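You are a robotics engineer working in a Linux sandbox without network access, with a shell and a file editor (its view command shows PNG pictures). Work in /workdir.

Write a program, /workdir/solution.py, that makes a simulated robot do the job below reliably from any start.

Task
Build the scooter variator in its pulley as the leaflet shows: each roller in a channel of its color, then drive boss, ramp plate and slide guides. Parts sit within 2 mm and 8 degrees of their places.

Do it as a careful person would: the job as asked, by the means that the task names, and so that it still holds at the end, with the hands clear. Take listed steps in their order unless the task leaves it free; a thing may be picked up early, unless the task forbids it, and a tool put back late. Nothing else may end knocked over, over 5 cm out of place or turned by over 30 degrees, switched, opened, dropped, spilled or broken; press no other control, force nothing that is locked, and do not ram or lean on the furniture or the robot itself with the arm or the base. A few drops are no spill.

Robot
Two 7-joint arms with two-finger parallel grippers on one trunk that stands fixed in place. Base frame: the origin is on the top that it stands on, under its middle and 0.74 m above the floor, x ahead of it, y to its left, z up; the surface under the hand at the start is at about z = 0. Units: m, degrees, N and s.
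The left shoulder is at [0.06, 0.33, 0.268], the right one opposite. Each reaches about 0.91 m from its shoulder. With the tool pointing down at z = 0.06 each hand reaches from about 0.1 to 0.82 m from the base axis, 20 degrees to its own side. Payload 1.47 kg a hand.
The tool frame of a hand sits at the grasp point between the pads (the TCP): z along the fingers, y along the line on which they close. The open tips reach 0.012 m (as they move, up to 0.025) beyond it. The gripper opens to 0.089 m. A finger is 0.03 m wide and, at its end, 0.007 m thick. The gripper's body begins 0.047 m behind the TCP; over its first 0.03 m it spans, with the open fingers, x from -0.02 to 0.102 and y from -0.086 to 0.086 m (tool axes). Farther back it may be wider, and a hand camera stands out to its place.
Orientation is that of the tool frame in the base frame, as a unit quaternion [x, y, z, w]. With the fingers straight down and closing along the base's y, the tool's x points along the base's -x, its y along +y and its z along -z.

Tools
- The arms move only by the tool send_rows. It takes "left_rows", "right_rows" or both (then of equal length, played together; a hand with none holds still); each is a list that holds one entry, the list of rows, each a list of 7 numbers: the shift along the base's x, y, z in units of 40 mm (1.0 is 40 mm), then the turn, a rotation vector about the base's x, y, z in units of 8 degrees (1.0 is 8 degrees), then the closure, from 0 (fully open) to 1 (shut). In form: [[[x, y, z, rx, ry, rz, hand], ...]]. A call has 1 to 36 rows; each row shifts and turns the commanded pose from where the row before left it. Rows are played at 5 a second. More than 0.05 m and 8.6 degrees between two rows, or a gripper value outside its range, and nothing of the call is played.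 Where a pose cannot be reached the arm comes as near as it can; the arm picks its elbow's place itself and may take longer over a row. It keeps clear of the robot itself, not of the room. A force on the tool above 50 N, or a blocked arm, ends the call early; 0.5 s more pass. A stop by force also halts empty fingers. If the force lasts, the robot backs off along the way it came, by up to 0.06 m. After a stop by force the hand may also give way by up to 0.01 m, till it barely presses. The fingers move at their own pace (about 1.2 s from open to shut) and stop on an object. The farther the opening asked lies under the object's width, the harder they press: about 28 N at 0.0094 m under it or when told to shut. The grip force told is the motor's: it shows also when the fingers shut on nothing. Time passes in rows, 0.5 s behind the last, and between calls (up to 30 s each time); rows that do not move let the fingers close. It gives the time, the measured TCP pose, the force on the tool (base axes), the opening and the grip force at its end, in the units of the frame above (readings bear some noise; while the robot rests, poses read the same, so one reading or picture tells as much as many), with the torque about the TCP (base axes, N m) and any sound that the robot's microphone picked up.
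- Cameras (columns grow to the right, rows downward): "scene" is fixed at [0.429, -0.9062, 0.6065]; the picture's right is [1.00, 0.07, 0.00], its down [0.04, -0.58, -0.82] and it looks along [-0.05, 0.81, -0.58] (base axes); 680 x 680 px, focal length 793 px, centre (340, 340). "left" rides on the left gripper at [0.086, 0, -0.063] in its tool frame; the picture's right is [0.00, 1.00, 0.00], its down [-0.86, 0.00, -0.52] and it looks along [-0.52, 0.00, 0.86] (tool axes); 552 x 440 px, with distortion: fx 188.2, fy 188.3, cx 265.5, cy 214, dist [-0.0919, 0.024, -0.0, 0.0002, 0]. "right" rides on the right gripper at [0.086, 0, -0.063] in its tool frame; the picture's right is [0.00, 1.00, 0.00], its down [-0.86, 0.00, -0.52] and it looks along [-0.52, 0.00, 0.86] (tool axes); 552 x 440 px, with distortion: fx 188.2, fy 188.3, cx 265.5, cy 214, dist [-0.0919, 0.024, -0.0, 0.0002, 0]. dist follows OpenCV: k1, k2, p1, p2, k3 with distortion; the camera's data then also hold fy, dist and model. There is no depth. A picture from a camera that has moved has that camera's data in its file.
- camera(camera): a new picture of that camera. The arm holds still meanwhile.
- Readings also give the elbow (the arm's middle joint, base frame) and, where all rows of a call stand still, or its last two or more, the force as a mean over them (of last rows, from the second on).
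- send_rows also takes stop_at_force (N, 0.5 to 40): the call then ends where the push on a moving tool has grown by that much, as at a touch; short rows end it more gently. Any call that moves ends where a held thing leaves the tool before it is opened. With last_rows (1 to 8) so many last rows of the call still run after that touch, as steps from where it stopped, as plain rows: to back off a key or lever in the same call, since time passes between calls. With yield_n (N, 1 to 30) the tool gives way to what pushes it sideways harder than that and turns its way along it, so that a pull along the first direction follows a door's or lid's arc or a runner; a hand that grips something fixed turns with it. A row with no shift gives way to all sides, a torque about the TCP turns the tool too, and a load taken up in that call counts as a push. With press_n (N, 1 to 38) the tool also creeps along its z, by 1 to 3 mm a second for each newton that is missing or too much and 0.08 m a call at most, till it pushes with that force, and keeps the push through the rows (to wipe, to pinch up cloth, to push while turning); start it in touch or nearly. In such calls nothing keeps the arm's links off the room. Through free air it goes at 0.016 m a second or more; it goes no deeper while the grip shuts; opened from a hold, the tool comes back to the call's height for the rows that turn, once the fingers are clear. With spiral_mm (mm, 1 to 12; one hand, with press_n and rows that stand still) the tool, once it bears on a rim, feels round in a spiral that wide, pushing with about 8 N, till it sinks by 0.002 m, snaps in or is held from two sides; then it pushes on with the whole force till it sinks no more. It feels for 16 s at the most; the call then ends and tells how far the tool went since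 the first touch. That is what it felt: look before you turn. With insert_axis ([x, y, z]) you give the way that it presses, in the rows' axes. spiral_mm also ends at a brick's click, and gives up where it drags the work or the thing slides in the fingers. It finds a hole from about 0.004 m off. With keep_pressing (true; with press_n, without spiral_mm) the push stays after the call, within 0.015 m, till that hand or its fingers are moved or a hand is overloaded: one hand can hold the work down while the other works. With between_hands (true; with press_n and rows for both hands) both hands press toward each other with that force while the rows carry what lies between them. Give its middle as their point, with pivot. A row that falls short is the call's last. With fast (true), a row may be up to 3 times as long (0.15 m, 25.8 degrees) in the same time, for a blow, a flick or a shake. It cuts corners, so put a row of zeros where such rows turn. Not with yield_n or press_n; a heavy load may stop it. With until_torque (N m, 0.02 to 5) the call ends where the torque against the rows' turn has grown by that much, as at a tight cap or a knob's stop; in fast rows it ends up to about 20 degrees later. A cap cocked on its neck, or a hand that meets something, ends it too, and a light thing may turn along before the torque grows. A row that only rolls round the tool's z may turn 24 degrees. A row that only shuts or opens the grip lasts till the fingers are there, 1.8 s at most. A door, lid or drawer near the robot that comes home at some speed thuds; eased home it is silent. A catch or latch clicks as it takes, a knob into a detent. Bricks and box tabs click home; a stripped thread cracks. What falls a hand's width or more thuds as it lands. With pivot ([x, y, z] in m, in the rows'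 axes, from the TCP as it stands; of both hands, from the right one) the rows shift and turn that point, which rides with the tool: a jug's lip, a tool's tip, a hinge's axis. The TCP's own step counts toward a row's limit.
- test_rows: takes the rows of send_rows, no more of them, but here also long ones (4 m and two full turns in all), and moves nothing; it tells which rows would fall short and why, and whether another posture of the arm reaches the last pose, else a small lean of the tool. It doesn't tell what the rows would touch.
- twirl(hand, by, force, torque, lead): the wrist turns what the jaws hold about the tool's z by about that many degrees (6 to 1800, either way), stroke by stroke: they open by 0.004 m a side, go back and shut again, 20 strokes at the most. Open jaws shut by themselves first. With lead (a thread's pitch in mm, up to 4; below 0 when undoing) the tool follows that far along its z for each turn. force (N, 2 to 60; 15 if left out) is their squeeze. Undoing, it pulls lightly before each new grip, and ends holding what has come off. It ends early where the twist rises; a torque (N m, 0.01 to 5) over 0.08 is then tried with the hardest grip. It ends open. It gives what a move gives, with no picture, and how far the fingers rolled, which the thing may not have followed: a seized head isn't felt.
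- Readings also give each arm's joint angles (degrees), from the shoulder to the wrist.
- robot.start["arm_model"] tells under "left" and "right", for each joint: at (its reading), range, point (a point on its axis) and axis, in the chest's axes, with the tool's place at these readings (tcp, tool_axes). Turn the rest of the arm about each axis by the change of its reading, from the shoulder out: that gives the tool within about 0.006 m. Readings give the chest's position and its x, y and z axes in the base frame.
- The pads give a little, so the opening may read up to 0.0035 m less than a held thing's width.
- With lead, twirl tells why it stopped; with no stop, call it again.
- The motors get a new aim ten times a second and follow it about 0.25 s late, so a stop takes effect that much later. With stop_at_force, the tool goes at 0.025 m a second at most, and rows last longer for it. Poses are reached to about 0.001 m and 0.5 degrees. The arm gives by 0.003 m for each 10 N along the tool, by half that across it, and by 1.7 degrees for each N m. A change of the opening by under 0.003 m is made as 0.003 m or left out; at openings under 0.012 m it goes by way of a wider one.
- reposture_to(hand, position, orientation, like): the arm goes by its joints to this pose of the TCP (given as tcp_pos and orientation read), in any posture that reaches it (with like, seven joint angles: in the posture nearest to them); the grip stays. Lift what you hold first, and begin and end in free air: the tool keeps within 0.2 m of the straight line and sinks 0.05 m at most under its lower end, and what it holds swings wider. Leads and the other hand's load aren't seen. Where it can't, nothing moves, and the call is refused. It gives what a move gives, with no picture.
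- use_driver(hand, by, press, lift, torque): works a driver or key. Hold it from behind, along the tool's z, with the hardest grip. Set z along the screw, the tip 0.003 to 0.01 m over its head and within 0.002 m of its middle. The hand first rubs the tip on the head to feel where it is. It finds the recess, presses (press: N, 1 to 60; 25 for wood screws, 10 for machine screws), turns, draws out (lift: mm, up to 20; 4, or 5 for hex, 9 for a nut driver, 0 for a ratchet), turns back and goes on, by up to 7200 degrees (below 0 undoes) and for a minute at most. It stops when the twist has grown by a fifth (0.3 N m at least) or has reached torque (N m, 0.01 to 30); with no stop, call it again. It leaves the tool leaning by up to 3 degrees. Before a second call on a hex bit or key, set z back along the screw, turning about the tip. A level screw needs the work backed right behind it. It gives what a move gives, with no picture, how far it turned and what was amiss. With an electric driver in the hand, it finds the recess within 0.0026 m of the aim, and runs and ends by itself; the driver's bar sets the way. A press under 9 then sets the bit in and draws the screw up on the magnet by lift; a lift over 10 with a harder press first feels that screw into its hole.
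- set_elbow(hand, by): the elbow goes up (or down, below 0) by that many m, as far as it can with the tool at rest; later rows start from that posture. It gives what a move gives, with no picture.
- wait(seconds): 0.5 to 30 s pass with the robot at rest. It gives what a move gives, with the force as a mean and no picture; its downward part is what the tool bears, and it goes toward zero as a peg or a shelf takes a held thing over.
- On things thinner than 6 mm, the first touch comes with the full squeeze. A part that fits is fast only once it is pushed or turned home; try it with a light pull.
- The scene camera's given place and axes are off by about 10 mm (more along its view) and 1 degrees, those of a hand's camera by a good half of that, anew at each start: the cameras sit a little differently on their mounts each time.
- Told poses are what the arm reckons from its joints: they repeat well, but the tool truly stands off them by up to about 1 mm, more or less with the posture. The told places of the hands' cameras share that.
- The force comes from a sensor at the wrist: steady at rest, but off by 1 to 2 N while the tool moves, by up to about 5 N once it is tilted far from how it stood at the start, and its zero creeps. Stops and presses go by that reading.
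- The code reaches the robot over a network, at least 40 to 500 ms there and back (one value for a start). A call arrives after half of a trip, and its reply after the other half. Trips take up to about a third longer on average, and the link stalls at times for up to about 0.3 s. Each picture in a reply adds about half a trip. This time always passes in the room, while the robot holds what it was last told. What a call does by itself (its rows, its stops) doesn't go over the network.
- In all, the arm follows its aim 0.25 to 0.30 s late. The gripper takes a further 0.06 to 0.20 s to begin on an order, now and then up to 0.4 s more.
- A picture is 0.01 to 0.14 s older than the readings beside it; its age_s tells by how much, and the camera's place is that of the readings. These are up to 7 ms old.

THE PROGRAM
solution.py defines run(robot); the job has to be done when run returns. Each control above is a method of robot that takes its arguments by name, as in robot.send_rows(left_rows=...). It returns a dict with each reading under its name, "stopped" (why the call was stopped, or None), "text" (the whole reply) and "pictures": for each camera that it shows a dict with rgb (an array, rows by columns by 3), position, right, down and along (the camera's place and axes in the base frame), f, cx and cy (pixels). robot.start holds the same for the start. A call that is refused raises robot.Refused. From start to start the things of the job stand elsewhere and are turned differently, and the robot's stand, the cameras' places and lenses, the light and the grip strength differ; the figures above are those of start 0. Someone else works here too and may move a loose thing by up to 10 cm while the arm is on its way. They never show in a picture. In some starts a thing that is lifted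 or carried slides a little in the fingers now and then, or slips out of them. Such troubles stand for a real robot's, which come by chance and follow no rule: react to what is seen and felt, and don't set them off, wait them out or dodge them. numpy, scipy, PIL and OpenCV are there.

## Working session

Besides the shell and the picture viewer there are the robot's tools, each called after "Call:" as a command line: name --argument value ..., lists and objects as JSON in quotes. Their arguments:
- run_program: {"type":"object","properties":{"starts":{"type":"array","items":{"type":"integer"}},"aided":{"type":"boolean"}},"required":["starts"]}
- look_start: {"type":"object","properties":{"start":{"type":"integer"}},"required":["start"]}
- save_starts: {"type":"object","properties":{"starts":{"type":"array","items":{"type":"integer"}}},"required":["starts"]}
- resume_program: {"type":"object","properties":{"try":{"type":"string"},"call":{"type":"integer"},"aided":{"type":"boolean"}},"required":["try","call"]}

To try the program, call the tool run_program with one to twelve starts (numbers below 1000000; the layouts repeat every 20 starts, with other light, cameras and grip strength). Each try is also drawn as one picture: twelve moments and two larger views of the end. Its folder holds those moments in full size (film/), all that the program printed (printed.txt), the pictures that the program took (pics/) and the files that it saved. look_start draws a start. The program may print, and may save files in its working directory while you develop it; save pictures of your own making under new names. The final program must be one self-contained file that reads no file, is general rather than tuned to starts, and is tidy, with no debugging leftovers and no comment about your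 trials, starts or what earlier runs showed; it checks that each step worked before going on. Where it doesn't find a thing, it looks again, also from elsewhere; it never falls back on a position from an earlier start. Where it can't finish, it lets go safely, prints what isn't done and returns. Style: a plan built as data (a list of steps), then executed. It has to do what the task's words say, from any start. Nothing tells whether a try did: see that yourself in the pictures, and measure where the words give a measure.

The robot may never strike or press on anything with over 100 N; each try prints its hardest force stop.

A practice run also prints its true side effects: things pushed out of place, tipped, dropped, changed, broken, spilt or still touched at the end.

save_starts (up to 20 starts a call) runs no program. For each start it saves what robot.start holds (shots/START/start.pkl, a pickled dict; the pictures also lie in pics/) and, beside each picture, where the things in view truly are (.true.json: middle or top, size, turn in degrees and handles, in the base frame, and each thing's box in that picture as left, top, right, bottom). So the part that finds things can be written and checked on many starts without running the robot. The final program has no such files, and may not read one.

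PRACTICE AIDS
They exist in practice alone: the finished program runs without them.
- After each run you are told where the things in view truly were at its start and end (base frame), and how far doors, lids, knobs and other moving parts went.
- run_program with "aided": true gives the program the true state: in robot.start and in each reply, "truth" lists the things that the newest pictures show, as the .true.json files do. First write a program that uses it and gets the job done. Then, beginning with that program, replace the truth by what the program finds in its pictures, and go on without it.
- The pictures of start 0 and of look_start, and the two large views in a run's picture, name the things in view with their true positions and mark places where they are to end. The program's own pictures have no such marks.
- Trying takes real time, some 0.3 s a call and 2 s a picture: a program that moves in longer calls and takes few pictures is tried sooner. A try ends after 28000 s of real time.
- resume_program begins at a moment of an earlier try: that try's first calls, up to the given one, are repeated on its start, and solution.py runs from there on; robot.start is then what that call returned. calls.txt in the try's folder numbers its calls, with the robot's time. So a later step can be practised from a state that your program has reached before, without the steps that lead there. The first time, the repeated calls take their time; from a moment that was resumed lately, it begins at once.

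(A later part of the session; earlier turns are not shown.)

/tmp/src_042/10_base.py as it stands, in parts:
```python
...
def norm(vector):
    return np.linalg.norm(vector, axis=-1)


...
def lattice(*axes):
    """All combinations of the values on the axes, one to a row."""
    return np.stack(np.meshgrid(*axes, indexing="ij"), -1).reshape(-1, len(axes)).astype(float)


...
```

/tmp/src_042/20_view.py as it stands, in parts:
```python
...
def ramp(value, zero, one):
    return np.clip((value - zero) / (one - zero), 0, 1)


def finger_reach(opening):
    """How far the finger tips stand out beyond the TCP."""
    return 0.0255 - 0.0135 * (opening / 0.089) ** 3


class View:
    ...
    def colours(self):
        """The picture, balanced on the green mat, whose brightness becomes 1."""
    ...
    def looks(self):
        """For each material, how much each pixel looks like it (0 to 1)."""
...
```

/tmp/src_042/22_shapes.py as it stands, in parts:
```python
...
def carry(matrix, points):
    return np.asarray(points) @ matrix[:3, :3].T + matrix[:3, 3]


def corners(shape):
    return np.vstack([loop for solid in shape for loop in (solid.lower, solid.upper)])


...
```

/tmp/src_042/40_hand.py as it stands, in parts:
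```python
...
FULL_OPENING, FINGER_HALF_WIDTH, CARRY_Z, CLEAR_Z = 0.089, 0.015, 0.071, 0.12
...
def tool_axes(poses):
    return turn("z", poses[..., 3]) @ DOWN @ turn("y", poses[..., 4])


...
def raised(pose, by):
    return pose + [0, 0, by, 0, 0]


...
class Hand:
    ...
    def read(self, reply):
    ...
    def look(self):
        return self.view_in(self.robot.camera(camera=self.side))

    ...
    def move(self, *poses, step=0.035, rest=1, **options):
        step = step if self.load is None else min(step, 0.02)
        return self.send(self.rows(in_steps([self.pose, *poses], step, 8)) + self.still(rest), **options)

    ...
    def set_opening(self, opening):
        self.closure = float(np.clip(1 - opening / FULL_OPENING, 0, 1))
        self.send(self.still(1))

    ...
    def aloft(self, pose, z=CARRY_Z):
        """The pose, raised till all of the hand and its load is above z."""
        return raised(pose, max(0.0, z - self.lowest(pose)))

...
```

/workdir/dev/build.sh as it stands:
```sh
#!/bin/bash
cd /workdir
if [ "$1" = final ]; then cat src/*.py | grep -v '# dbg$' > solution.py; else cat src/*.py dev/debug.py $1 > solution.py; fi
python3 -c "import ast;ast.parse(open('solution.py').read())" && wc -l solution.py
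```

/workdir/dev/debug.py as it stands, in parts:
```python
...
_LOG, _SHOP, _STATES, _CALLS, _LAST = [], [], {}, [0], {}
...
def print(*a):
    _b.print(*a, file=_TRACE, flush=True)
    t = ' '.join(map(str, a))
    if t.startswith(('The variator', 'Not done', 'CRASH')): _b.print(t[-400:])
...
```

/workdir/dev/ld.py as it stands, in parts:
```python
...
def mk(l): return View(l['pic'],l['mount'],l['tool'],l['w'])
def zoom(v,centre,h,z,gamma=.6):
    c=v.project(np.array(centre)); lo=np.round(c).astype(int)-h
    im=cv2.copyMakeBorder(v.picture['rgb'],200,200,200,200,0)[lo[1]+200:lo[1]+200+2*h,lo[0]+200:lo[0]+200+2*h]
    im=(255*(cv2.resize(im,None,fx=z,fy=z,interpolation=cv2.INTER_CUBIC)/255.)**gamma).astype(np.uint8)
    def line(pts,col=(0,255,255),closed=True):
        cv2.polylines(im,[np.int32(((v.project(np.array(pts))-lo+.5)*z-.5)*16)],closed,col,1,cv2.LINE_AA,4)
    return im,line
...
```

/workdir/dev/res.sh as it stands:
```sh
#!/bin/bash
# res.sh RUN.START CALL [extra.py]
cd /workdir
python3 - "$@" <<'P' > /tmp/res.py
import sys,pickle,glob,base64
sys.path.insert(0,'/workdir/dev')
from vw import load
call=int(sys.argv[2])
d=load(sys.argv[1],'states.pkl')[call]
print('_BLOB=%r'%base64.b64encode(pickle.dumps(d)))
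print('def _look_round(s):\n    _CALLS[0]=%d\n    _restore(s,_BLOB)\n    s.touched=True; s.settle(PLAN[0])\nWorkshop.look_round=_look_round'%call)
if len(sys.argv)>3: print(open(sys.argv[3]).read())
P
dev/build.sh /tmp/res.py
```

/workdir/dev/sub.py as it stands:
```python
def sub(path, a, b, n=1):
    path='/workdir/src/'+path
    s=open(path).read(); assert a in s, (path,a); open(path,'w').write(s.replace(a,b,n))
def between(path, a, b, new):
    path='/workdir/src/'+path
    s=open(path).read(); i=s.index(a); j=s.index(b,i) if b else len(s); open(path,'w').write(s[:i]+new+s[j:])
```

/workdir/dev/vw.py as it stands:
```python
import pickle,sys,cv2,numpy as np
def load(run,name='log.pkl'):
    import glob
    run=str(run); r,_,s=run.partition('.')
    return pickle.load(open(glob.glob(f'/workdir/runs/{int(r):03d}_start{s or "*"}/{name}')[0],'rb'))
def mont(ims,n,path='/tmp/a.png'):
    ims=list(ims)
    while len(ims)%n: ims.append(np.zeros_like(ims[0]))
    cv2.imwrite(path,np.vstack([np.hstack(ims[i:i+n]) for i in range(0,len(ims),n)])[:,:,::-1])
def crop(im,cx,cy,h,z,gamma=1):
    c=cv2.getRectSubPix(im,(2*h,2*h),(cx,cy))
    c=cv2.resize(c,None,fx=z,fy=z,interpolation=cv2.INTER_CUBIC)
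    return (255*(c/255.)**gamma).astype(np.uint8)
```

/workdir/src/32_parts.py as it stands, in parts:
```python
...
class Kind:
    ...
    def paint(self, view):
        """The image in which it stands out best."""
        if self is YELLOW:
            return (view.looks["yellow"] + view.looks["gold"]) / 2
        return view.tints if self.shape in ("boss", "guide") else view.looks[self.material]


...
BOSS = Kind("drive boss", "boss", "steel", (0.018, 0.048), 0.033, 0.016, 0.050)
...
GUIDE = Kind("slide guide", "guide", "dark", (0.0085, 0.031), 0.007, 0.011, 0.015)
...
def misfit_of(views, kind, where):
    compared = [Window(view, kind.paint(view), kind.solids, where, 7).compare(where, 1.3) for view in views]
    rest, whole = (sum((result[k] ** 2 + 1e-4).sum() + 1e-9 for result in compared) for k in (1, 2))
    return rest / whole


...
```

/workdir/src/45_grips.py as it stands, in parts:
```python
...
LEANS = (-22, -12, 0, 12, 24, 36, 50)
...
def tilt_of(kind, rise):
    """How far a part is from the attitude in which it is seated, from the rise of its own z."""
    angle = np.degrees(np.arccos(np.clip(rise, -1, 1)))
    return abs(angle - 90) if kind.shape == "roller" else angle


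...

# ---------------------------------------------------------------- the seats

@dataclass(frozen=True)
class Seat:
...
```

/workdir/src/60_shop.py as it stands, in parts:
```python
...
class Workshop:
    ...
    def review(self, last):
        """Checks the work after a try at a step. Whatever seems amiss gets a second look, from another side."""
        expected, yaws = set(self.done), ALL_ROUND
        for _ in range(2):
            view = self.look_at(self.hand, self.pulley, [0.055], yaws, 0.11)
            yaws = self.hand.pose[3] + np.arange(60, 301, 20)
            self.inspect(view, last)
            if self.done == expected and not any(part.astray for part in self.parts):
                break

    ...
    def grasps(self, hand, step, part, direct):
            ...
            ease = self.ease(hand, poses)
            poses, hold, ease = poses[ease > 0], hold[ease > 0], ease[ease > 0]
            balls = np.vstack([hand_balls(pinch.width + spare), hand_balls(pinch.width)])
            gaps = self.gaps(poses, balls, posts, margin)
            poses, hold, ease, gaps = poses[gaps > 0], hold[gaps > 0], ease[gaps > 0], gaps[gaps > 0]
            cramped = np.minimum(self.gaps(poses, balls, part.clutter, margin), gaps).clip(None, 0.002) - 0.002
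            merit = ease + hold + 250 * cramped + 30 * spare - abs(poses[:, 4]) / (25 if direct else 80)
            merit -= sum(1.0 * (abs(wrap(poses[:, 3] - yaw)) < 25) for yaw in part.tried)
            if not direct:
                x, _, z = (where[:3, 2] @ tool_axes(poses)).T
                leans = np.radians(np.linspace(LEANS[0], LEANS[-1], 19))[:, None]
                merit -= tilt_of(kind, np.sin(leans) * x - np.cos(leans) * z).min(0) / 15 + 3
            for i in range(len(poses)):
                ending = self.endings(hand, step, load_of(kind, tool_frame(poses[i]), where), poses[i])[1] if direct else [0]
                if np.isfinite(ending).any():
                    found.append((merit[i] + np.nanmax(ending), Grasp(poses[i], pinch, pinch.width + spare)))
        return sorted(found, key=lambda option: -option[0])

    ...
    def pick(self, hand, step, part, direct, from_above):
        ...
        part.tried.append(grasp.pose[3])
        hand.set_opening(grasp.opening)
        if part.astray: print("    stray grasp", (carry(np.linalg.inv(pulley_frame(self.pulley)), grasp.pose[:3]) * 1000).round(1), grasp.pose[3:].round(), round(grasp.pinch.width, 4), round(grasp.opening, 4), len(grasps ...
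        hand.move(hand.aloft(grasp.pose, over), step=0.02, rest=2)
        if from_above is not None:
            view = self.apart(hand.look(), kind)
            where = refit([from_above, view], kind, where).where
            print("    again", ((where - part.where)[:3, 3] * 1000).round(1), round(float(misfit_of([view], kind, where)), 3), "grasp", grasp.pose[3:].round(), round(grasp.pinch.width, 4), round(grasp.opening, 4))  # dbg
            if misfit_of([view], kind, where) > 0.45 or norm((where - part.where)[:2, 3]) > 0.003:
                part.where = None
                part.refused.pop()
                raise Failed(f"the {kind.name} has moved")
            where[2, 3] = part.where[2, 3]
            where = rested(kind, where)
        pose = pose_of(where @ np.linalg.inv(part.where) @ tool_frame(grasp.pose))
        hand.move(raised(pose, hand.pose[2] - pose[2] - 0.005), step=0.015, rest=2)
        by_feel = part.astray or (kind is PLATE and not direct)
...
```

```bash
cd /workdir; python3 - <<'E'
exec(open('/workdir/dev/sub.py').read())
sub('60_shop.py','if self.done == expected and not any(part.astray for part in self.parts):','if self.done == expected:')
sub('60_shop.py','Whatever seems amiss gets a second look, from another side.','Whatever is unexpected gets a second look, from another side.')
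E
awk '/state at call 205/,/state at call 3[3-9]/' runs/048_start43/trace.txt | grep -v "hovers\|tilted" | cut -c1-160 | head -60; echo; awk '/state at call 1009/,/state at call 1438/' runs/046_start46/trace.txt | grep -v "hovers\|tilted\|unreach\|pic" | cut -c1-200 | head -60
```

```text
    [state at call 205, cpu 0]
    choices [(4.4, [0.36, -0.13], 'right', True), (3.7, [0.33, -0.1], 'right', True), (3.6, [0.36, -0.13], 'left', True)]
    [pic 1 examine]
    [pic 2 examine]
    hypotheses [(0, 0.47), (0, 0.47), (0, 0.471), (1, 0.159), (2, 0.677), (2, 0.606), (2, 0.657), (2, 0.67), (2, 0.66), (2, 0.666), (2, 0.669)]
    examined [ 333.  -129.3    1.5] 0.3 [ 336.1 -129.1   13.3] 0.0 up [0. 0. 1.] 0.159
    choices [(-1.1, [0.34, -0.13], 'right', False), (-1.8, [0.34, -0.13], 'left', False)]
    [pic 3 pick]
    again [-1.  -0.1  1.9] 0.096 grasp [ 90. -22.] 0.02 0.034
    gripped 0.0199 [ 0.2 -0.5 -0.5] [ 0.2  0.1 -0.4]
    set down [  0.367  -0.13    0.027 180.     54.   ] [ 1.  -0.   0.5]
red roller at 240 degrees
    [state at call 231, cpu 6]
    choices [(4.4, [0.39, -0.13], 'right', True), (3.6, [0.39, -0.13], 'left', True), (1.0, [0.39, -0.13], 'right', False)]
    [pic 4 examine]
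    [pic 5 examine]
    hypotheses [(0, 0.443), (0, 0.442), (0, 0.445), (1, 0.175), (2, 0.657), (2, 0.652), (2, 0.663), (2, 0.66), (2, 0.674), (2, 0.66), (2, 0.665)]
    examined [ 366.  -126.9    3.5] 0.1 [ 368.4 -127.1   14.2] 0.0 up [0. 0. 1.] 0.175
    choices [(-1.1, [0.37, -0.13], 'right', False), (-1.8, [0.37, -0.13], 'left', False)]
    [pic 6 pick]
    again [-1.   0.1  1.9] 0.158 grasp [ 90. -22.] 0.02 0.034
    gripped 0.0199 [-0.1 -0.5 -0.4] [0.4 0.  0. ]
    set down [  0.397  -0.16    0.027 180.     54.   ] [0.1 0.2 0.5]
red roller at 240 degrees
    [state at call 257, cpu 11]
    choices [(4.4, [0.42, -0.16], 'right', True), (3.6, [0.42, -0.16], 'left', True), (1.0, [0.42, -0.16], 'right', False)]
    [pic 7 examine]
    [pic 8 examine]
    hypotheses [(0, 0.489), (0, 0.492), (0, 0.497), (1, 0.197), (2, 0.666), (2, 0.673), (2, 0.664), (2, 0.673), (2, 0.669), (2, 0.66), (2, 0.674)]
    examined [ 391.2 -160.8    3.5] 0.1 [ 394.  -160.5   13.3] 0.0 up [0. 0. 1.] 0.197
    choices [(-1.1, [0.39, -0.16], 'right', False), (-1.8, [0.39, -0.16], 'left', False)]
    [pic 9 pick]
    again [-0.9 -0.1  1.9] 0.112 grasp [ 90. -22.] 0.02 0.034
    gripped 0.0199 [-0.1  0.1  0. ] [0.2 0.1 0.3]
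    set down [  0.426  -0.16    0.027 180.     54.   ] [-0.6  0.4  0.2]
red roller at 240 degrees
    [state at call 283, cpu 16]
    choices [(4.4, [0.45, -0.16], 'right', True), (3.6, [0.45, -0.16], 'left', True), (1.0, [0.45, -0.16], 'right', False)]
    [pic 10 examine]
    [pic 11 examine]
    hypotheses [(0, 0.467), (0, 0.469), (0, 0.464), (1, 0.185), (2, 0.672), (2, 0.671), (2, 0.605), (2, 0.68), (2, 0.666), (2, 0.702), (2, 0.681)]
    examined [ 421.8 -153.7   -0. ] 0.0 [ 425.3 -153.9   13.5] 0.0 up [0. 0. 1.] 0.185
    choices [(-1.1, [0.43, -0.15], 'right', False), (-1.8, [0.43, -0.15], 'left', False)]
    [pic 12 pick]
    again [-0.8  0.   1.7] 0.17 grasp [ 90. -22.] 0.02 0.034
    gripped 0.0199 [-0.4  0.1 -0.4] [ 0.2 -0.1 -0.4]
    set down [  0.336  -0.13    0.027 180.     54.   ] [-1.   1.   0.3]
red roller at 240 degrees
    [state at call 308, cpu 21]
    choices [(4.4, [0.36, -0.13], 'right', True), (3.6, [0.36, -0.13], 'left', True), (1.0, [0.36, -0.13], 'right', False)]
    [pic 13 examine]
    [pic 14 examine]
    hypotheses [(0, 0.059), (0, 0.059), (0, 0.06), (1, 0.168), (1, 0.166), (2, 0.341), (2, 0.362), (2, 0.333), (2, 0.359), (2, 0.342), (2, 0.359)]
    examined [ 354.5 -128.9   14.6] 0.0 [ 354.5 -129.     7.9] 90.2 up [ 0. -1.  0.] 0.059
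    choices [(4.4, [0.35, -0.13], 'right', True), (3.8, [0.35, -0.13], 'left', True), (1.0, [0.35, -0.13], 'right', False)]
    [pic 15 pick]
    again [ 0.2 -0.2 -1.3] 0.057 grasp [-90.   0.] 0.015 0.029
    gripped 0.0152 [ 0.   0.8 -0.4] [ 0.1 -0.2  0.1]
    [pic 16 seat_straight] held [ 0.8  0.1 -0.5] tilt 90
    pulley [-0.02  0.15  0.03 -0.09] 108.0

    [state at call 1009, cpu 16]
    choices []
  calibrated right [ 0.2053  0.1002 29.889   0.    ] [ 0.008   0.0011  0.001  -0.2636 -0.0527 -0.2623] 51.8 5
    choices [(-4.3, [0.4, 0.15], 'right', False), (-5.4, [0.4, 0.15], 'left', False)]
    hypotheses [(0, 0.435), (0, 0.429), (0, 0.458), (6, 0.414), (7, 0.407), (1, 0.461), (2, 0.428), (2, 0.363), (1, 0.475), (7, 0.427), (3, 0.403)]
    examined [403.  151.8   8.6] 0.0 [407.8 157.9   6.9] -43.9 up [0. 1. 0.] 0.363
    choices [(-2.6, [0.4, 0.15], 'right', False), (-3.3, [0.4, 0.15], 'left', False)]
    again [-0.2 -0.6 -4.4] 0.453 grasp [-134.   50.] 0.015 0.029
slide guide at 150 degrees: the slide guide has moved
    pulley [ 0.16 -0.21 -0.01  0.29] 60.0
    guide 30 [0.2 0.3] [0.7]
    guide 270 [-0.2  0.6] [0.7]
slide guide at 150 degrees
    [state at call 1149, cpu 22]
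    choices [(-0.7, [0.4, 0.15], 'right', False), (-1.3, [0.4, 0.15], 'left', False)]
    hypotheses [(0, 0.432), (0, 0.409), (0, 0.433), (1, 0.479), (7, 0.475), (7, 0.397), (6, 0.392), (7, 0.465), (2, 0.417), (3, 0.397), (1, 0.482)]
    examined [404.2 150.5   5.5] 0.3 [407.7 157.2   6.2] -132.0 up [-1.  0.  0.] 0.392
    choices [(-3.4, [0.4, 0.15], 'left', False), (-4.1, [0.4, 0.15], 'right', False)]
slide guide at 150 degrees
    [state at call 1157, cpu 26]
    choices [(-3.4, [0.4, 0.15], 'left', False), (-4.1, [0.4, 0.15], 'right', False)]
    hypotheses [(0, 0.439), (0, 0.438), (0, 0.453), (7, 0.406), (6, 0.403), (3, 0.402), (1, 0.459), (7, 0.41), (3, 0.379), (7, 0.446), (6, 0.436)]
    examined [403.4 151.    6.9] 0.3 [407.4 157.3   6.7] -129.1 up [-1.  0.  0.] 0.403
    choices [(-4.3, [0.4, 0.15], 'left', False), (-5.0, [0.4, 0.15], 'right', False)]
    again [ 0.7 -0.9  0.3] 0.463 grasp [-129.   50.] 0.017 0.024
slide guide at 150 degrees: the slide guide has moved
    pulley [ 0.32 -1.02  0.21 -0.55] 57.0
    guide 30 [ 0.1 -0.5] [0.9]
    guide 270 [-0.   0.5] [0.8]
slide guide at 150 degrees
    [state at call 1211, cpu 30]
    choices [(-0.6, [0.4, 0.15], 'left', False), (-1.4, [0.4, 0.15], 'right', False)]
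    hypotheses [(0, 0.483), (0, 0.482), (0, 0.469), (7, 0.503), (8, 0.44), (8, 0.443), (1, 0.463), (1, 0.5), (7, 0.498), (3, 0.432), (2, 0.46)]
    examined [402.9 150.3   7. ] 0.9 [403.1 150.4  -1.3] 41.5 up [0. 0. 1.] 0.483
slide guide at 150 degrees: what seemed a slide guide does not look like one
slide guide at 150 degrees
    [state at call 1217, cpu 34]
    choices []
    choices [(-5.0, [0.4, 0.15], 'right', False), (-8.1, [0.4, 0.15], 'left', False)]
    hypotheses [(0, 0.442), (0, 0.436), (0, 0.462), (7, 0.438), (6, 0.428), (2, 0.427), (1, 0.46), (3, 0.411), (7, 0.426), (1, 0.469), (7, 0.46)]
    examined [403.1 152.    8.2] 0.1 [403.4 152.1  -1.6] 129.2 up [0. 0. 1.] 0.462
slide guide at 150 degrees: what seemed a slide guide does not look like one
slide guide at 150 degrees
    [state at call 1312, cpu 38]
    choices []
    choices [(-7.4, [0.4, 0.15], 'left', False), (-8.2, [0.4, 0.15], 'right', False)]
    hypotheses [(0, 0.423), (0, 0.426), (0, 0.475), (2, 0.409), (3, 0.384), (7, 0.457), (7, 0.45), (3, 0.392), (8, 0.425), (3, 0.383), (8, 0.426)]
    examined [403.5 150.7   8.4] 0.3 [406.9 144.8   7.1] 33.9 up [ 0. -1.  0.] 0.383
    choices [(-10.2, [0.41, 0.15], 'left', False), (-12.0, [0.41, 0.15], 'right', False)]
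    again [ 0.1 -0.1  0.4] 0.509 grasp [ 34. -12.] 0.015 0.029
slide guide at 150 degrees: the slide guide has moved
    pulley [-0.64  0.44 -0.1  -0.01] 60.0
    guide 30 [-0.   0.4] [1.2]
    guide 270 [-0.   0.4] [1.1]
slide guide at 150 degrees
    [state at call 1438, cpu 43]
```

```bash
cd /workdir; cat > /tmp/x.py <<'E'
def _tell(s, hand, tag):
    hand.look()
    for t in _LOG[-1]['truth']:
        if 'roller' in t['name'] and norm(np.subtract(t['centre'], hand.pose[:3])[:2]) < 0.06: print('    T?', tag, t['centre'], t['tilt'], t['yaw'], hand.pose.round(3), hand.opening)
def _let_go(s, hand, spare):
    _tell(s, hand, 'held')
    hand.load = None
    hand.set_opening(hand.opening + spare)
    _tell(s, hand, 'opened')
    hand.move(raised(hand.pose, 0.012), step=0.012)
    _tell(s, hand, 'up12')
    hand.move(hand.aloft(hand.pose), step=0.012)
    _tell(s, hand, 'up')
    hand.set_opening(FULL_OPENING)
Workshop.let_go = _let_go
_sd = Workshop.set_down
def _set_down(s, hand, step):
    _tell(s, hand, 'picked'); _sd(s, hand, step)
Workshop.set_down = _set_down
TRIES_PER_STEP = 2
E
dev/res.sh 45.43 199 /tmp/x.py
```

```text
2127 solution.py
```

Call:
resume_program --try "045_start43" --call 199 --aided true

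```text
start 43: the program ran to its end; ended at 405 s after 71 calls; force stops 0; side effects: none; picture: runs/051_start43/film.png
truly, at the start (base frame, m): red roller middle [0.301, 0.407, 0.02], turned -124.0 degrees; yellow roller middle [0.272, 0.364, 0.02], turned -124.0 degrees; red roller middle [0.242, 0.321, 0.02], turned -124.0 degrees; yellow roller middle [0.346, 0.376, 0.02], turned -124.0 degrees; red roller middle [0.316, 0.333, 0.02], turned -124.0 degrees; yellow roller middle [0.287, 0.29, 0.02], turned -124.0 degrees; drive boss middle [0.137, 0.172, 0.025], turned -111.0 degrees; ramp plate middle [0.293, -0.032, 0.01], turned 76.0 degrees; slide guide middle [0.198, -0.203, 0.008], turned 44.0 degrees; slide guide middle [0.273, -0.13, 0.008], turned -86.0 degrees; leaflet middle [0.561, 0.18, 0.133], turned -108.0 degrees; variator pulley middle [0.255, 0.15, 0.035], turned -90.0 degrees; roller rest middle [0.294, 0.348, 0.007], turned -124.0 degrees
truly, at the end (base frame, m): red roller middle [0.416, -0.159, 0.01], turned 90.0 degrees; yellow roller middle [0.272, 0.364, 0.02], turned -124.0 degrees; yellow roller middle [0.346, 0.376, 0.02], turned -124.0 degrees; yellow roller middle [0.287, 0.29, 0.02], turned -124.0 degrees; drive boss middle [0.136, 0.172, 0.025], turned -110.0 degrees; ramp plate middle [0.293, -0.032, 0.01], turned 76.0 degrees; slide guide middle [0.198, -0.203, 0.008], turned 44.0 degrees; slide guide middle [0.273, -0.13, 0.008], turned -86.0 degrees; slide guide middle [0.149, 0.089, 0.008], turned 92.0 degrees; variator pulley middle [0.254, 0.15, 0.035], turned -84.0 degrees; belt cleaner can middle [0.66, -0.4, 0.095], turned -76.0 degrees; leaflet middle [0.561, 0.18, 0.133], turned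 -108.0 degrees
Not done: red roller at 240 degrees, yellow roller at 60 degrees, yellow roller at 180 degrees, yellow roller at 300 degrees, drive boss, ramp plate, slide guide at 30 degrees, slide guide at 150 degrees, slide guide at 270 degrees
```

```bash
cd /workdir; grep "T?\|set down\|again\|gripped" runs/051_start43/trace.txt | head -20; cat > /tmp/t.py <<'E'
exec(open('/workdir/dev/ld.py').read())
L=load('51.43'); ims=[]
for l in [l for l in L if l['tag']=='_tell'][:5]:
    v=mk(l); t=min([t for t in l['truth'] if t['name']=='red roller'],key=lambda t:norm(t['centre']-l['tool'][:3,3]))
    ims.append(zoom(v,t['centre'],60,3)[0])
L=load('46.46')
for l in [l for l in L if l['tag']=='examine' and norm(l['tool'][:2,3]-[0.4,0.15])<0.1][:3]:
    ims.append(zoom(mk(l),[0.401,0.152,0.009],45,4)[0])
mont(ims,4)
E
python3 /tmp/t.py
```

```text
    again [-1.2 -0.1  1.7] 0.101 grasp [ 90. -22.] 0.02 0.034
    gripped 0.0199 [-0.7 -0.2  0.4] [ 0.1 -0.1 -0.6]
    T? picked [0.335, -0.128, 0.08] 0 155.0 [  0.335  -0.128   0.104  89.936 -21.921] 0.0199
    set down [  0.366  -0.131   0.027 180.     54.   ] [ 0.1 -0.5  0.3]
    T? held [0.39, -0.131, 0.021] 76 -96.0 [   0.366   -0.131    0.027 -179.848   54.001] 0.0199
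    T? opened [0.359, -0.133, 0.008] 180 -61.0 [   0.366   -0.131    0.027 -179.848   54.001] 0.032
    T? up12 [0.359, -0.133, 0.008] 180 -61.0 [   0.366   -0.131    0.039 -179.898   54.412] 0.032
    T? up [0.359, -0.133, 0.008] 180 -61.0 [   0.365   -0.131    0.097 -179.791   54.259] 0.032
    again [-1.  -0.2  1.7] 0.104 grasp [ 90. -22.] 0.02 0.034
    gripped 0.0199 [-0.1  0.1 -0.1] [ 0.6  0.  -0.3]
    T? picked [0.36, -0.133, 0.08] 180 -61.0 [  0.36   -0.132   0.104  89.92  -21.841] 0.0199
    set down [  0.396  -0.16    0.027 180.     54.   ] [0.3 0.3 0.4]
    T? held [0.42, -0.159, 0.022] 104 66.0 [   0.396   -0.16     0.027 -179.894   54.105] 0.0199
    T? opened [0.416, -0.159, 0.01] 90 90.0 [   0.396   -0.16     0.027 -179.946   54.156] 0.032
    T? up12 [0.416, -0.159, 0.01] 90 90.0 [   0.396   -0.16     0.039 -179.846   54.258] 0.032
    T? up [0.416, -0.159, 0.01] 90 90.0 [   0.396   -0.161    0.098 -179.898   54.257] 0.032
```

View /tmp/a.png

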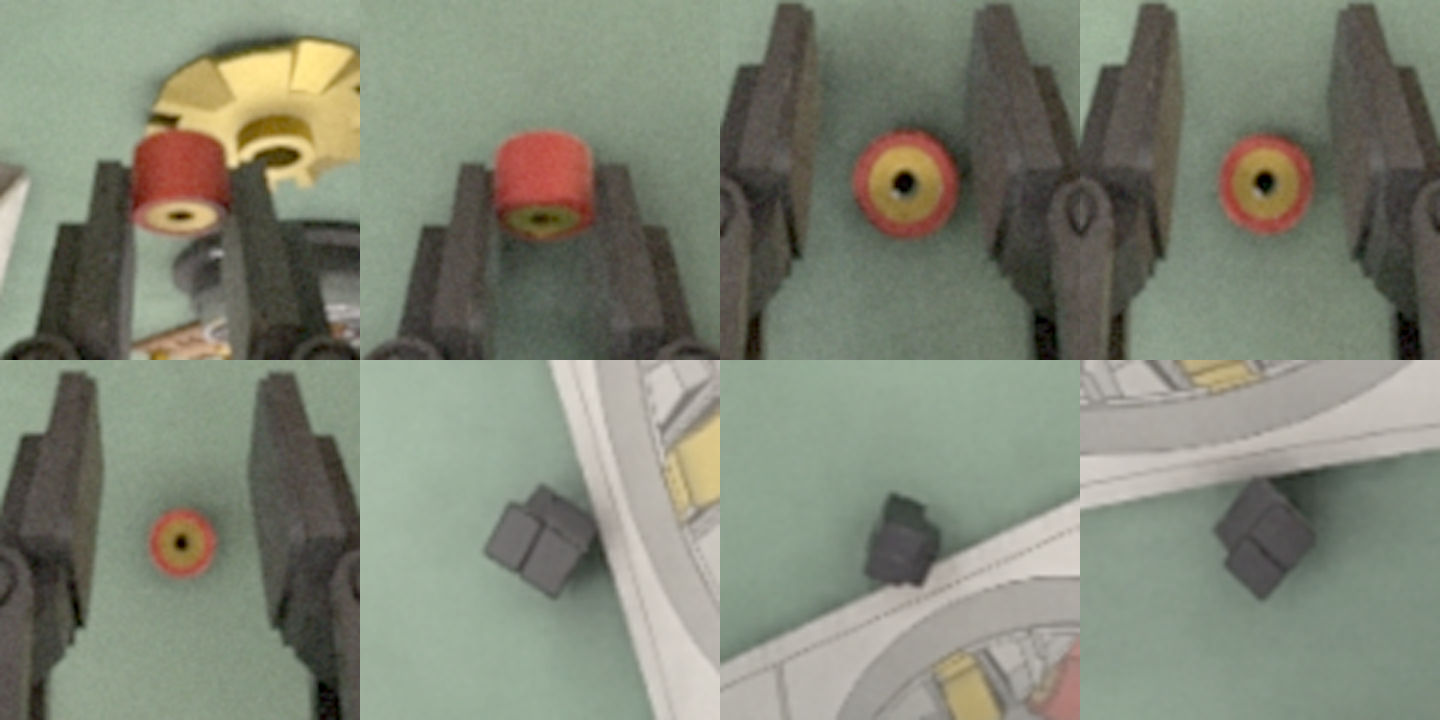

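```bash
cd /workdir; cat dev/evi.py | head -40; cp -r src /tmp/src_051; python3 - <<'E'
exec(open('/workdir/dev/sub.py').read())
sub('60_shop.py','''            if not direct:
                x, _, z = (where[:3, 2] @ tool_axes(poses)).T
                leans = np.radians(np.linspace(LEANS[0], LEANS[-1], 19))[:, None]
                merit -= tilt_of(kind, np.sin(leans) * x - np.cos(leans) * z).min(0) / 15 + 3
''','''            if not direct:
                merit -= 3 + awkwardness(kind, pinch, where, poses)
''')
sub('45_grips.py','''

# ---------------------------------------------------------------- the seats''','''

def awkwardness(kind, pinch, where, poses):
    """For each grasp: how far from upright the part stays, and how far it falls, when set down at its best lean."""
    ups = tool_axes(lattice([0], [0], [0], [0], np.linspace(LEANS[0], LEANS[-1], 19)))[:, 2].T
    points = (carry(where, corners(kind.solids)[::5]) - poses[:, None, :3]) @ tool_axes(poses)
    tips = lattice([-FINGER_HALF_WIDTH, FINGER_HALF_WIDTH], [0], [finger_reach(pinch.width)])
    fall = ((points @ ups).min(1) - (tips @ ups).min(0)).clip(0)
    return (tilt_of(kind, where[:3, 2] @ tool_axes(poses) @ ups) / 15 + 130 * fall).min(1)


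# ---------------------------------------------------------------- the seats''')
sub('32_parts.py','''        return view.tints if self.shape in ("boss", "guide") else view.looks[self.material]''','''        if self is GUIDE:       # to this dark part, bright paper is ground like the mat
            hue, brightness = np.moveaxis(view.tints, -1, 0)
            return np.dstack([np.maximum(hue, 0.7 * ramp(view.colours[..., 1], 0.7, 1.0)), brightness])
        return view.tints if self is BOSS else view.looks[self.material]''')
sub('60_shop.py','''            if misfit_of([view], kind, where) > 0.45 or''','''            if misfit_of([view], kind, where) > max(0.45, 1.4 * misfit_of([from_above], kind, where)) or''')
E
(python3 dev/evi.py /tmp/src_051 45,46 guide > /tmp/o1.txt &  python3 dev/evi.py src 45,46 guide > /tmp/o2.txt; wait); tail -42 /tmp/o1.txt | cut -c1-150; tail -42 /tmp/o2.txt | cut -c1-150
```

```text
"""evi.py SRC RUNS SHAPE"""
import sys,glob,pickle,re,numpy as np
src=sys.argv[1]
exec(open('/workdir/dev/stub.py').read().replace("exec(open('/workdir/dev/ld.py').read())", open('/workdir/dev/ld.py').read().replace('/workdir/src',src)))
import builtins; _p=builtins.print
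print=lambda *a,**k:None
s=Workshop(Stub(0))
for run in sys.argv[2].split(','):
  for d in sorted(glob.glob(f'/workdir/runs/{int(run):03d}_*')):
    L=pickle.load(open(d+'/log.pkl','rb')); txt=open(d+'/trace.txt').read().split('\n')
    for n,l in enumerate(txt):
        m=re.match(r'\s+examined \[\s*(\S+)\s+(\S+)\s+(\S+?)\s*\]',l)
        if not m: continue
        step=next(x for x in txt[n::-1] if x and not x.startswith(' '))
        kind=next(k for k in KINDS if step.startswith(k.name))
        if kind.shape!=sys.argv[3]: continue
        pics=[int(re.search(r'pic (\d+)',x).group(1)) for x in txt[:n] if '[pic' in x][-2:]
        views=[mk(L[i]) for i in pics]; c=np.array(list(map(float,m.groups())))/1000
        s.pulley=L[pics[0]]['pulley']
        T=[t for t in (L[pics[0]]['truth'] or []) if t['name']==kind.name]
        if not T: continue
        t=min(T,key=lambda t:norm(t['centre']-c))
        if norm(t['centre']-c)>0.03 or norm(c[:2]-s.pulley[:2])<0.07: continue
        if hasattr(s,'apart'): views=[s.apart(v,kind) for v in views]
        pts=[]
        for v in views:
            near=[b.position for b in blobs(v,kind) if norm(b.position-c)<0.035]
            pts.append(min(near,key=lambda p:norm(p-c),default=None))
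        if pts[0] is None: _p(d[-11:],pics[0],'NOT SEEN'); continue
        if pts[1] is None: pts[1]=pts[0]
        c,miss=crossing(views,pts)
        fit=identify(views,kind,c if miss<0.004 else pts[0]); P=corners(kind.solids); mid=carry(fit.where,(P.min(0)+P.max(0))/2)
        _p(d[-11:],pics[0],'r%3.0f'%(1000*norm(c[:2]-s.pulley[:2])),'tilt %3d/%3d'%(t['tilt'],tilt_of(kind,fit.where[2,2])),'dyaw %4.0f'%wrap(bearing(fit.where[:3,0])-t['yaw']) if kind is GUIDE else '','err %4.1f %4.1f'%(1000*norm((mid-t['centre'])[:2]),1000*(mid-t['centre'])[2]),'%.2f'%fit.misfit,flush=True)
045_start41 105 r216 tilt   0/  0 dyaw    1 err  1.0 -1.3 0.09
045_start41 111 r155 tilt  90/ 90 dyaw   -0 err  0.9 -1.1 0.09
045_start41 114 r257 tilt   0/  0 dyaw    2 err  0.6 -1.2 0.11
045_start41 121 r400 tilt   0/  0 dyaw    1 err  1.0 -1.7 0.12
045_start41 129 r153 tilt   0/  0 dyaw    0 err  1.7 -1.1 0.10
045_start41 138 r112 tilt  90/ 90 dyaw -153 err  0.7 -1.5 0.09
045_start41 140 r112 tilt  90/ 90 dyaw   26 err  0.5 -2.5 0.11
045_start41 143 r205 tilt   0/  0 dyaw   -2 err  1.2 -0.7 0.07
045_start41 153 r 97 tilt  90/ 90 dyaw  -23 err  0.7 -1.0 0.09
045_start41 156 r205 tilt   0/  0 dyaw    1 err  0.8 -1.3 0.08
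045_start42 80 r151 tilt   0/  0 dyaw    1 err  0.4 -1.9 0.07
045_start42 86 r401 tilt   0/  0 dyaw    1 err  0.7 -2.6 0.12
045_start42 93 r128 tilt   0/  0 dyaw   -1 err  1.0 -1.5 0.08
045_start42 103 r200 tilt  49/ 49 dyaw   -1 err  1.2 -2.4 0.11
045_start42 106 r138 tilt   0/  0 dyaw    0 err  1.4 -1.2 0.10
045_start42 116 r156 tilt  90/ 90 dyaw    1 err  0.7 -1.6 0.07
045_start42 125 r195 tilt 180/180 dyaw    1 err  0.9 -0.8 0.13
045_start42 128 r208 tilt  90/ 90 dyaw    0 err  1.2 -1.1 0.08
045_start42 131 r227 tilt   0/  0 dyaw    1 err  1.0 -1.4 0.11
045_start46 102 r184 tilt   0/  0 dyaw    0 err  0.8 -2.2 0.10
045_start46 108 r137 tilt   0/  0 dyaw    0 err  0.6 -1.9 0.08
045_start46 115 r130 tilt   0/  0 dyaw    1 err  0.9 -2.6 0.11
045_start46 118 r174 tilt   0/  0 dyaw   -0 err  0.2 -3.1 0.09
045_start46 126 r195 tilt 180/180 dyaw    1 err  0.8 -1.0 0.12
045_start46 133 r195 tilt 180/180 dyaw    1 err  1.1 -1.1 0.11
046_start46 3 r195 tilt 180/180 dyaw    0 err  0.8 -1.1 0.13
046_start46 6 r172 tilt  90/ 90 dyaw    1 err  1.2 -3.0 0.11
046_start46 9 r221 tilt  60/ 59 dyaw   -0 err  1.0 -2.0 0.07
046_start46 12 r184 tilt   0/  0 dyaw    0 err  0.8 -2.9 0.13
046_start46 38 r204 tilt  90/ 90 dyaw   -2 err  1.7 -2.1 0.36
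046_start46 47 r205 tilt  90/ 90 dyaw  -90 err  1.8 -2.8 0.39
046_start46 49 r204 tilt  90/ 90 dyaw  -87 err  1.8 -2.3 0.40
046_start46 58 r204 tilt  90/  0 dyaw   84 err  2.6 -2.8 0.48
046_start46 72 r204 tilt  90/  0 dyaw  171 err  2.4 -3.1 0.46
046_start46 86 r204 tilt  90/ 90 dyaw   76 err  2.0 -1.9 0.38
046_start46 95 r204 tilt  90/ 90 dyaw   -0 err  1.3 -2.3 0.37
046_start46 98 r210 tilt   0/  0 dyaw    1 err  1.1 -1.7 0.10
045_start41 105 r216 tilt   0/  0 dyaw    1 err  1.0 -1.3 0.09
045_start41 111 r155 tilt  90/ 90 dyaw   -0 err  1.0 -1.4 0.09
045_start41 114 r257 tilt   0/  0 dyaw    2 err  0.6 -1.3 0.11
045_start41 121 r400 tilt   0/  0 dyaw    1 err  1.0 -2.1 0.12
045_start41 129 r153 tilt   0/  0 dyaw    0 err  1.7 -1.1 0.10
045_start41 138 r112 tilt  90/ 90 dyaw -153 err  0.8 -1.3 0.09
045_start41 140 r112 tilt  90/ 90 dyaw   26 err  0.5 -2.5 0.11
045_start41 143 r205 tilt   0/  0 dyaw   -1 err  1.3 -0.6 0.07
045_start41 153 r 97 tilt  90/ 90 dyaw  -23 err  0.8 -0.9 0.09
045_start41 156 r205 tilt   0/  0 dyaw    1 err  0.9 -1.2 0.08
045_start42 80 r151 tilt   0/  0 dyaw    1 err  0.4 -1.7 0.07
045_start42 86 r401 tilt   0/  0 dyaw    1 err  0.7 -2.6 0.12
045_start42 93 r128 tilt   0/  0 dyaw   -1 err  1.0 -1.6 0.08
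045_start42 103 r200 tilt  49/ 49 dyaw    0 err  1.2 -2.3 0.11
045_start42 106 r138 tilt   0/  0 dyaw   -1 err  1.4 -1.1 0.10
045_start42 116 r156 tilt  90/ 90 dyaw    1 err  0.8 -1.5 0.07
045_start42 125 r195 tilt 180/179 dyaw    1 err  0.9 -0.9 0.13
045_start42 128 r208 tilt  90/ 90 dyaw    2 err  1.2 -1.1 0.08
045_start42 131 r227 tilt   0/  0 dyaw    1 err  1.0 -1.4 0.11
045_start46 102 r184 tilt   0/  0 dyaw   -1 err  0.9 -1.9 0.10
045_start46 108 r137 tilt   0/  0 dyaw    0 err  0.6 -1.9 0.08
045_start46 115 r130 tilt   0/  0 dyaw    0 err  0.9 -2.5 0.11
045_start46 118 r174 tilt   0/  0 dyaw   -0 err  0.2 -3.2 0.09
045_start46 126 r195 tilt 180/180 dyaw    2 err  0.8 -0.8 0.12
045_start46 133 r195 tilt 180/180 dyaw    1 err  1.1 -1.2 0.11
046_start46 3 r195 tilt 180/180 dyaw    1 err  0.8 -1.3 0.12
046_start46 6 r172 tilt  90/ 90 dyaw  112 err  1.5 -3.7 0.15
046_start46 9 r221 tilt  60/ 59 dyaw   -0 err  1.1 -2.0 0.07
046_start46 12 r184 tilt   0/  0 dyaw    1 err  0.8 -3.2 0.12
046_start46 38 r204 tilt  90/ 90 dyaw   89 err  2.0 -2.9 0.22
046_start46 47 r205 tilt  90/ 90 dyaw   89 err  1.8 -3.3 0.26
046_start46 49 r204 tilt  90/ 90 dyaw  172 err  2.0 -1.7 0.26
046_start46 58 r204 tilt  90/  0 dyaw   85 err  2.1 -3.2 0.33
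046_start46 72 r204 tilt  90/ 90 dyaw   87 err  2.4 -3.3 0.24
046_start46 86 r204 tilt  90/  0 dyaw   85 err  2.0 -3.2 0.29
046_start46 95 r204 tilt  90/ 90 dyaw   -1 err  1.3 -1.7 0.20
046_start46 98 r210 tilt   0/  0 dyaw    1 err  1.1 -2.2 0.11
```

```bash
cd /workdir; rm -rf /tmp/sa /tmp/sb; cp -r src /tmp/sa; cp -r src /tmp/sb; sed -i 's/ramp(view.colours\[..., 1\], 0.7, 1.0)/ramp(view.colours[..., 0], 0.7, 1.1)/' /tmp/sa/32_parts.py; python3 - <<'E'
s=open('/tmp/sb/32_parts.py').read()
s=s.replace('''return np.dstack([np.maximum(hue, 0.7 * ramp(view.colours[..., 1], 0.7, 1.0)), brightness])''','''return np.dstack([hue + 0.7 * ramp(view.colours[..., 0], 0.8, 1.2), brightness - 0.15 * ramp(view.colours[..., 0], 0.8, 1.2)])''')
open('/tmp/sb/32_parts.py','w').write(s)
E
(python3 dev/evi.py /tmp/sa 46 guide > /tmp/o1.txt &  python3 dev/evi.py /tmp/sb 46 guide > /tmp/o2.txt; wait); cat /tmp/o1.txt /tmp/o2.txt; cat > /tmp/t.py <<'E'
exec(open('/workdir/dev/ld.py').read())
L=load('46.46'); ims=[]
for i in (6,7,38,39,58,59):
    v=mk(L[i]); c=[t for t in L[i]['truth'] if t['name']=='slide guide' and t['centre'][2]<0.02]; c=min(c,key=lambda t:norm(t['centre']-L[i]['tool'][:3,3]))['centre']
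    ims.append(zoom(v,c,30,5)[0]); p=GUIDE.paint(v)
    v2=mk(L[i]); v2.picture=dict(v.picture,rgb=np.dstack([np.uint8((p[...,0]*200+30).clip(0,255))]*3)); ims.append(zoom(v2,c,30,5,1)[0])
mont(ims,4)
E
python3 /tmp/t.py
```

```text
046_start46 3 r195 tilt 180/180 dyaw    0 err  0.8 -0.9 0.12
046_start46 6 r172 tilt  90/ 90 dyaw    1 err  1.2 -2.9 0.11
046_start46 9 r221 tilt  60/ 59 dyaw   -1 err  1.0 -2.5 0.06
046_start46 12 r184 tilt   0/  0 dyaw    0 err  0.8 -2.9 0.12
046_start46 38 r204 tilt  90/ 90 dyaw   88 err  2.0 -2.8 0.24
046_start46 47 r205 tilt  90/ 90 dyaw   88 err  1.8 -3.1 0.27
046_start46 49 r204 tilt  90/ 90 dyaw   90 err  1.7 -2.2 0.28
046_start46 58 r204 tilt  90/  0 dyaw   87 err  2.2 -2.3 0.35
046_start46 72 r204 tilt  90/ 90 dyaw   86 err  2.3 -2.8 0.24
046_start46 86 r204 tilt  90/  0 dyaw  165 err  2.2 -3.2 0.33
046_start46 95 r204 tilt  90/ 90 dyaw   -0 err  1.3 -1.8 0.22
046_start46 98 r210 tilt   0/  0 dyaw    1 err  1.1 -2.0 0.10
046_start46 3 r195 tilt 180/180 dyaw    0 err  0.8 -1.2 0.13
046_start46 6 r172 tilt  90/ 90 dyaw  112 err  1.5 -4.0 0.15
046_start46 9 r221 tilt  60/ 59 dyaw   -1 err  1.0 -2.3 0.06
046_start46 12 r184 tilt   0/  0 dyaw    0 err  0.8 -2.8 0.14
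046_start46 38 r204 tilt  90/ 90 dyaw   90 err  1.9 -2.3 0.23
046_start46 47 r205 tilt  90/ 90 dyaw   89 err  1.9 -3.1 0.28
046_start46 49 r204 tilt  90/ 90 dyaw    0 err  1.3 -2.1 0.26
046_start46 58 r204 tilt  90/  0 dyaw   86 err  2.1 -3.5 0.36
046_start46 72 r204 tilt  90/ 90 dyaw   -3 err  1.8 -2.2 0.21
046_start46 86 r204 tilt  90/  0 dyaw   88 err  2.1 -3.2 0.32
046_start46 95 r204 tilt  90/ 90 dyaw   -0 err  1.3 -1.7 0.23
046_start46 98 r210 tilt   0/  0 dyaw    1 err  1.2 -1.8 0.11
```

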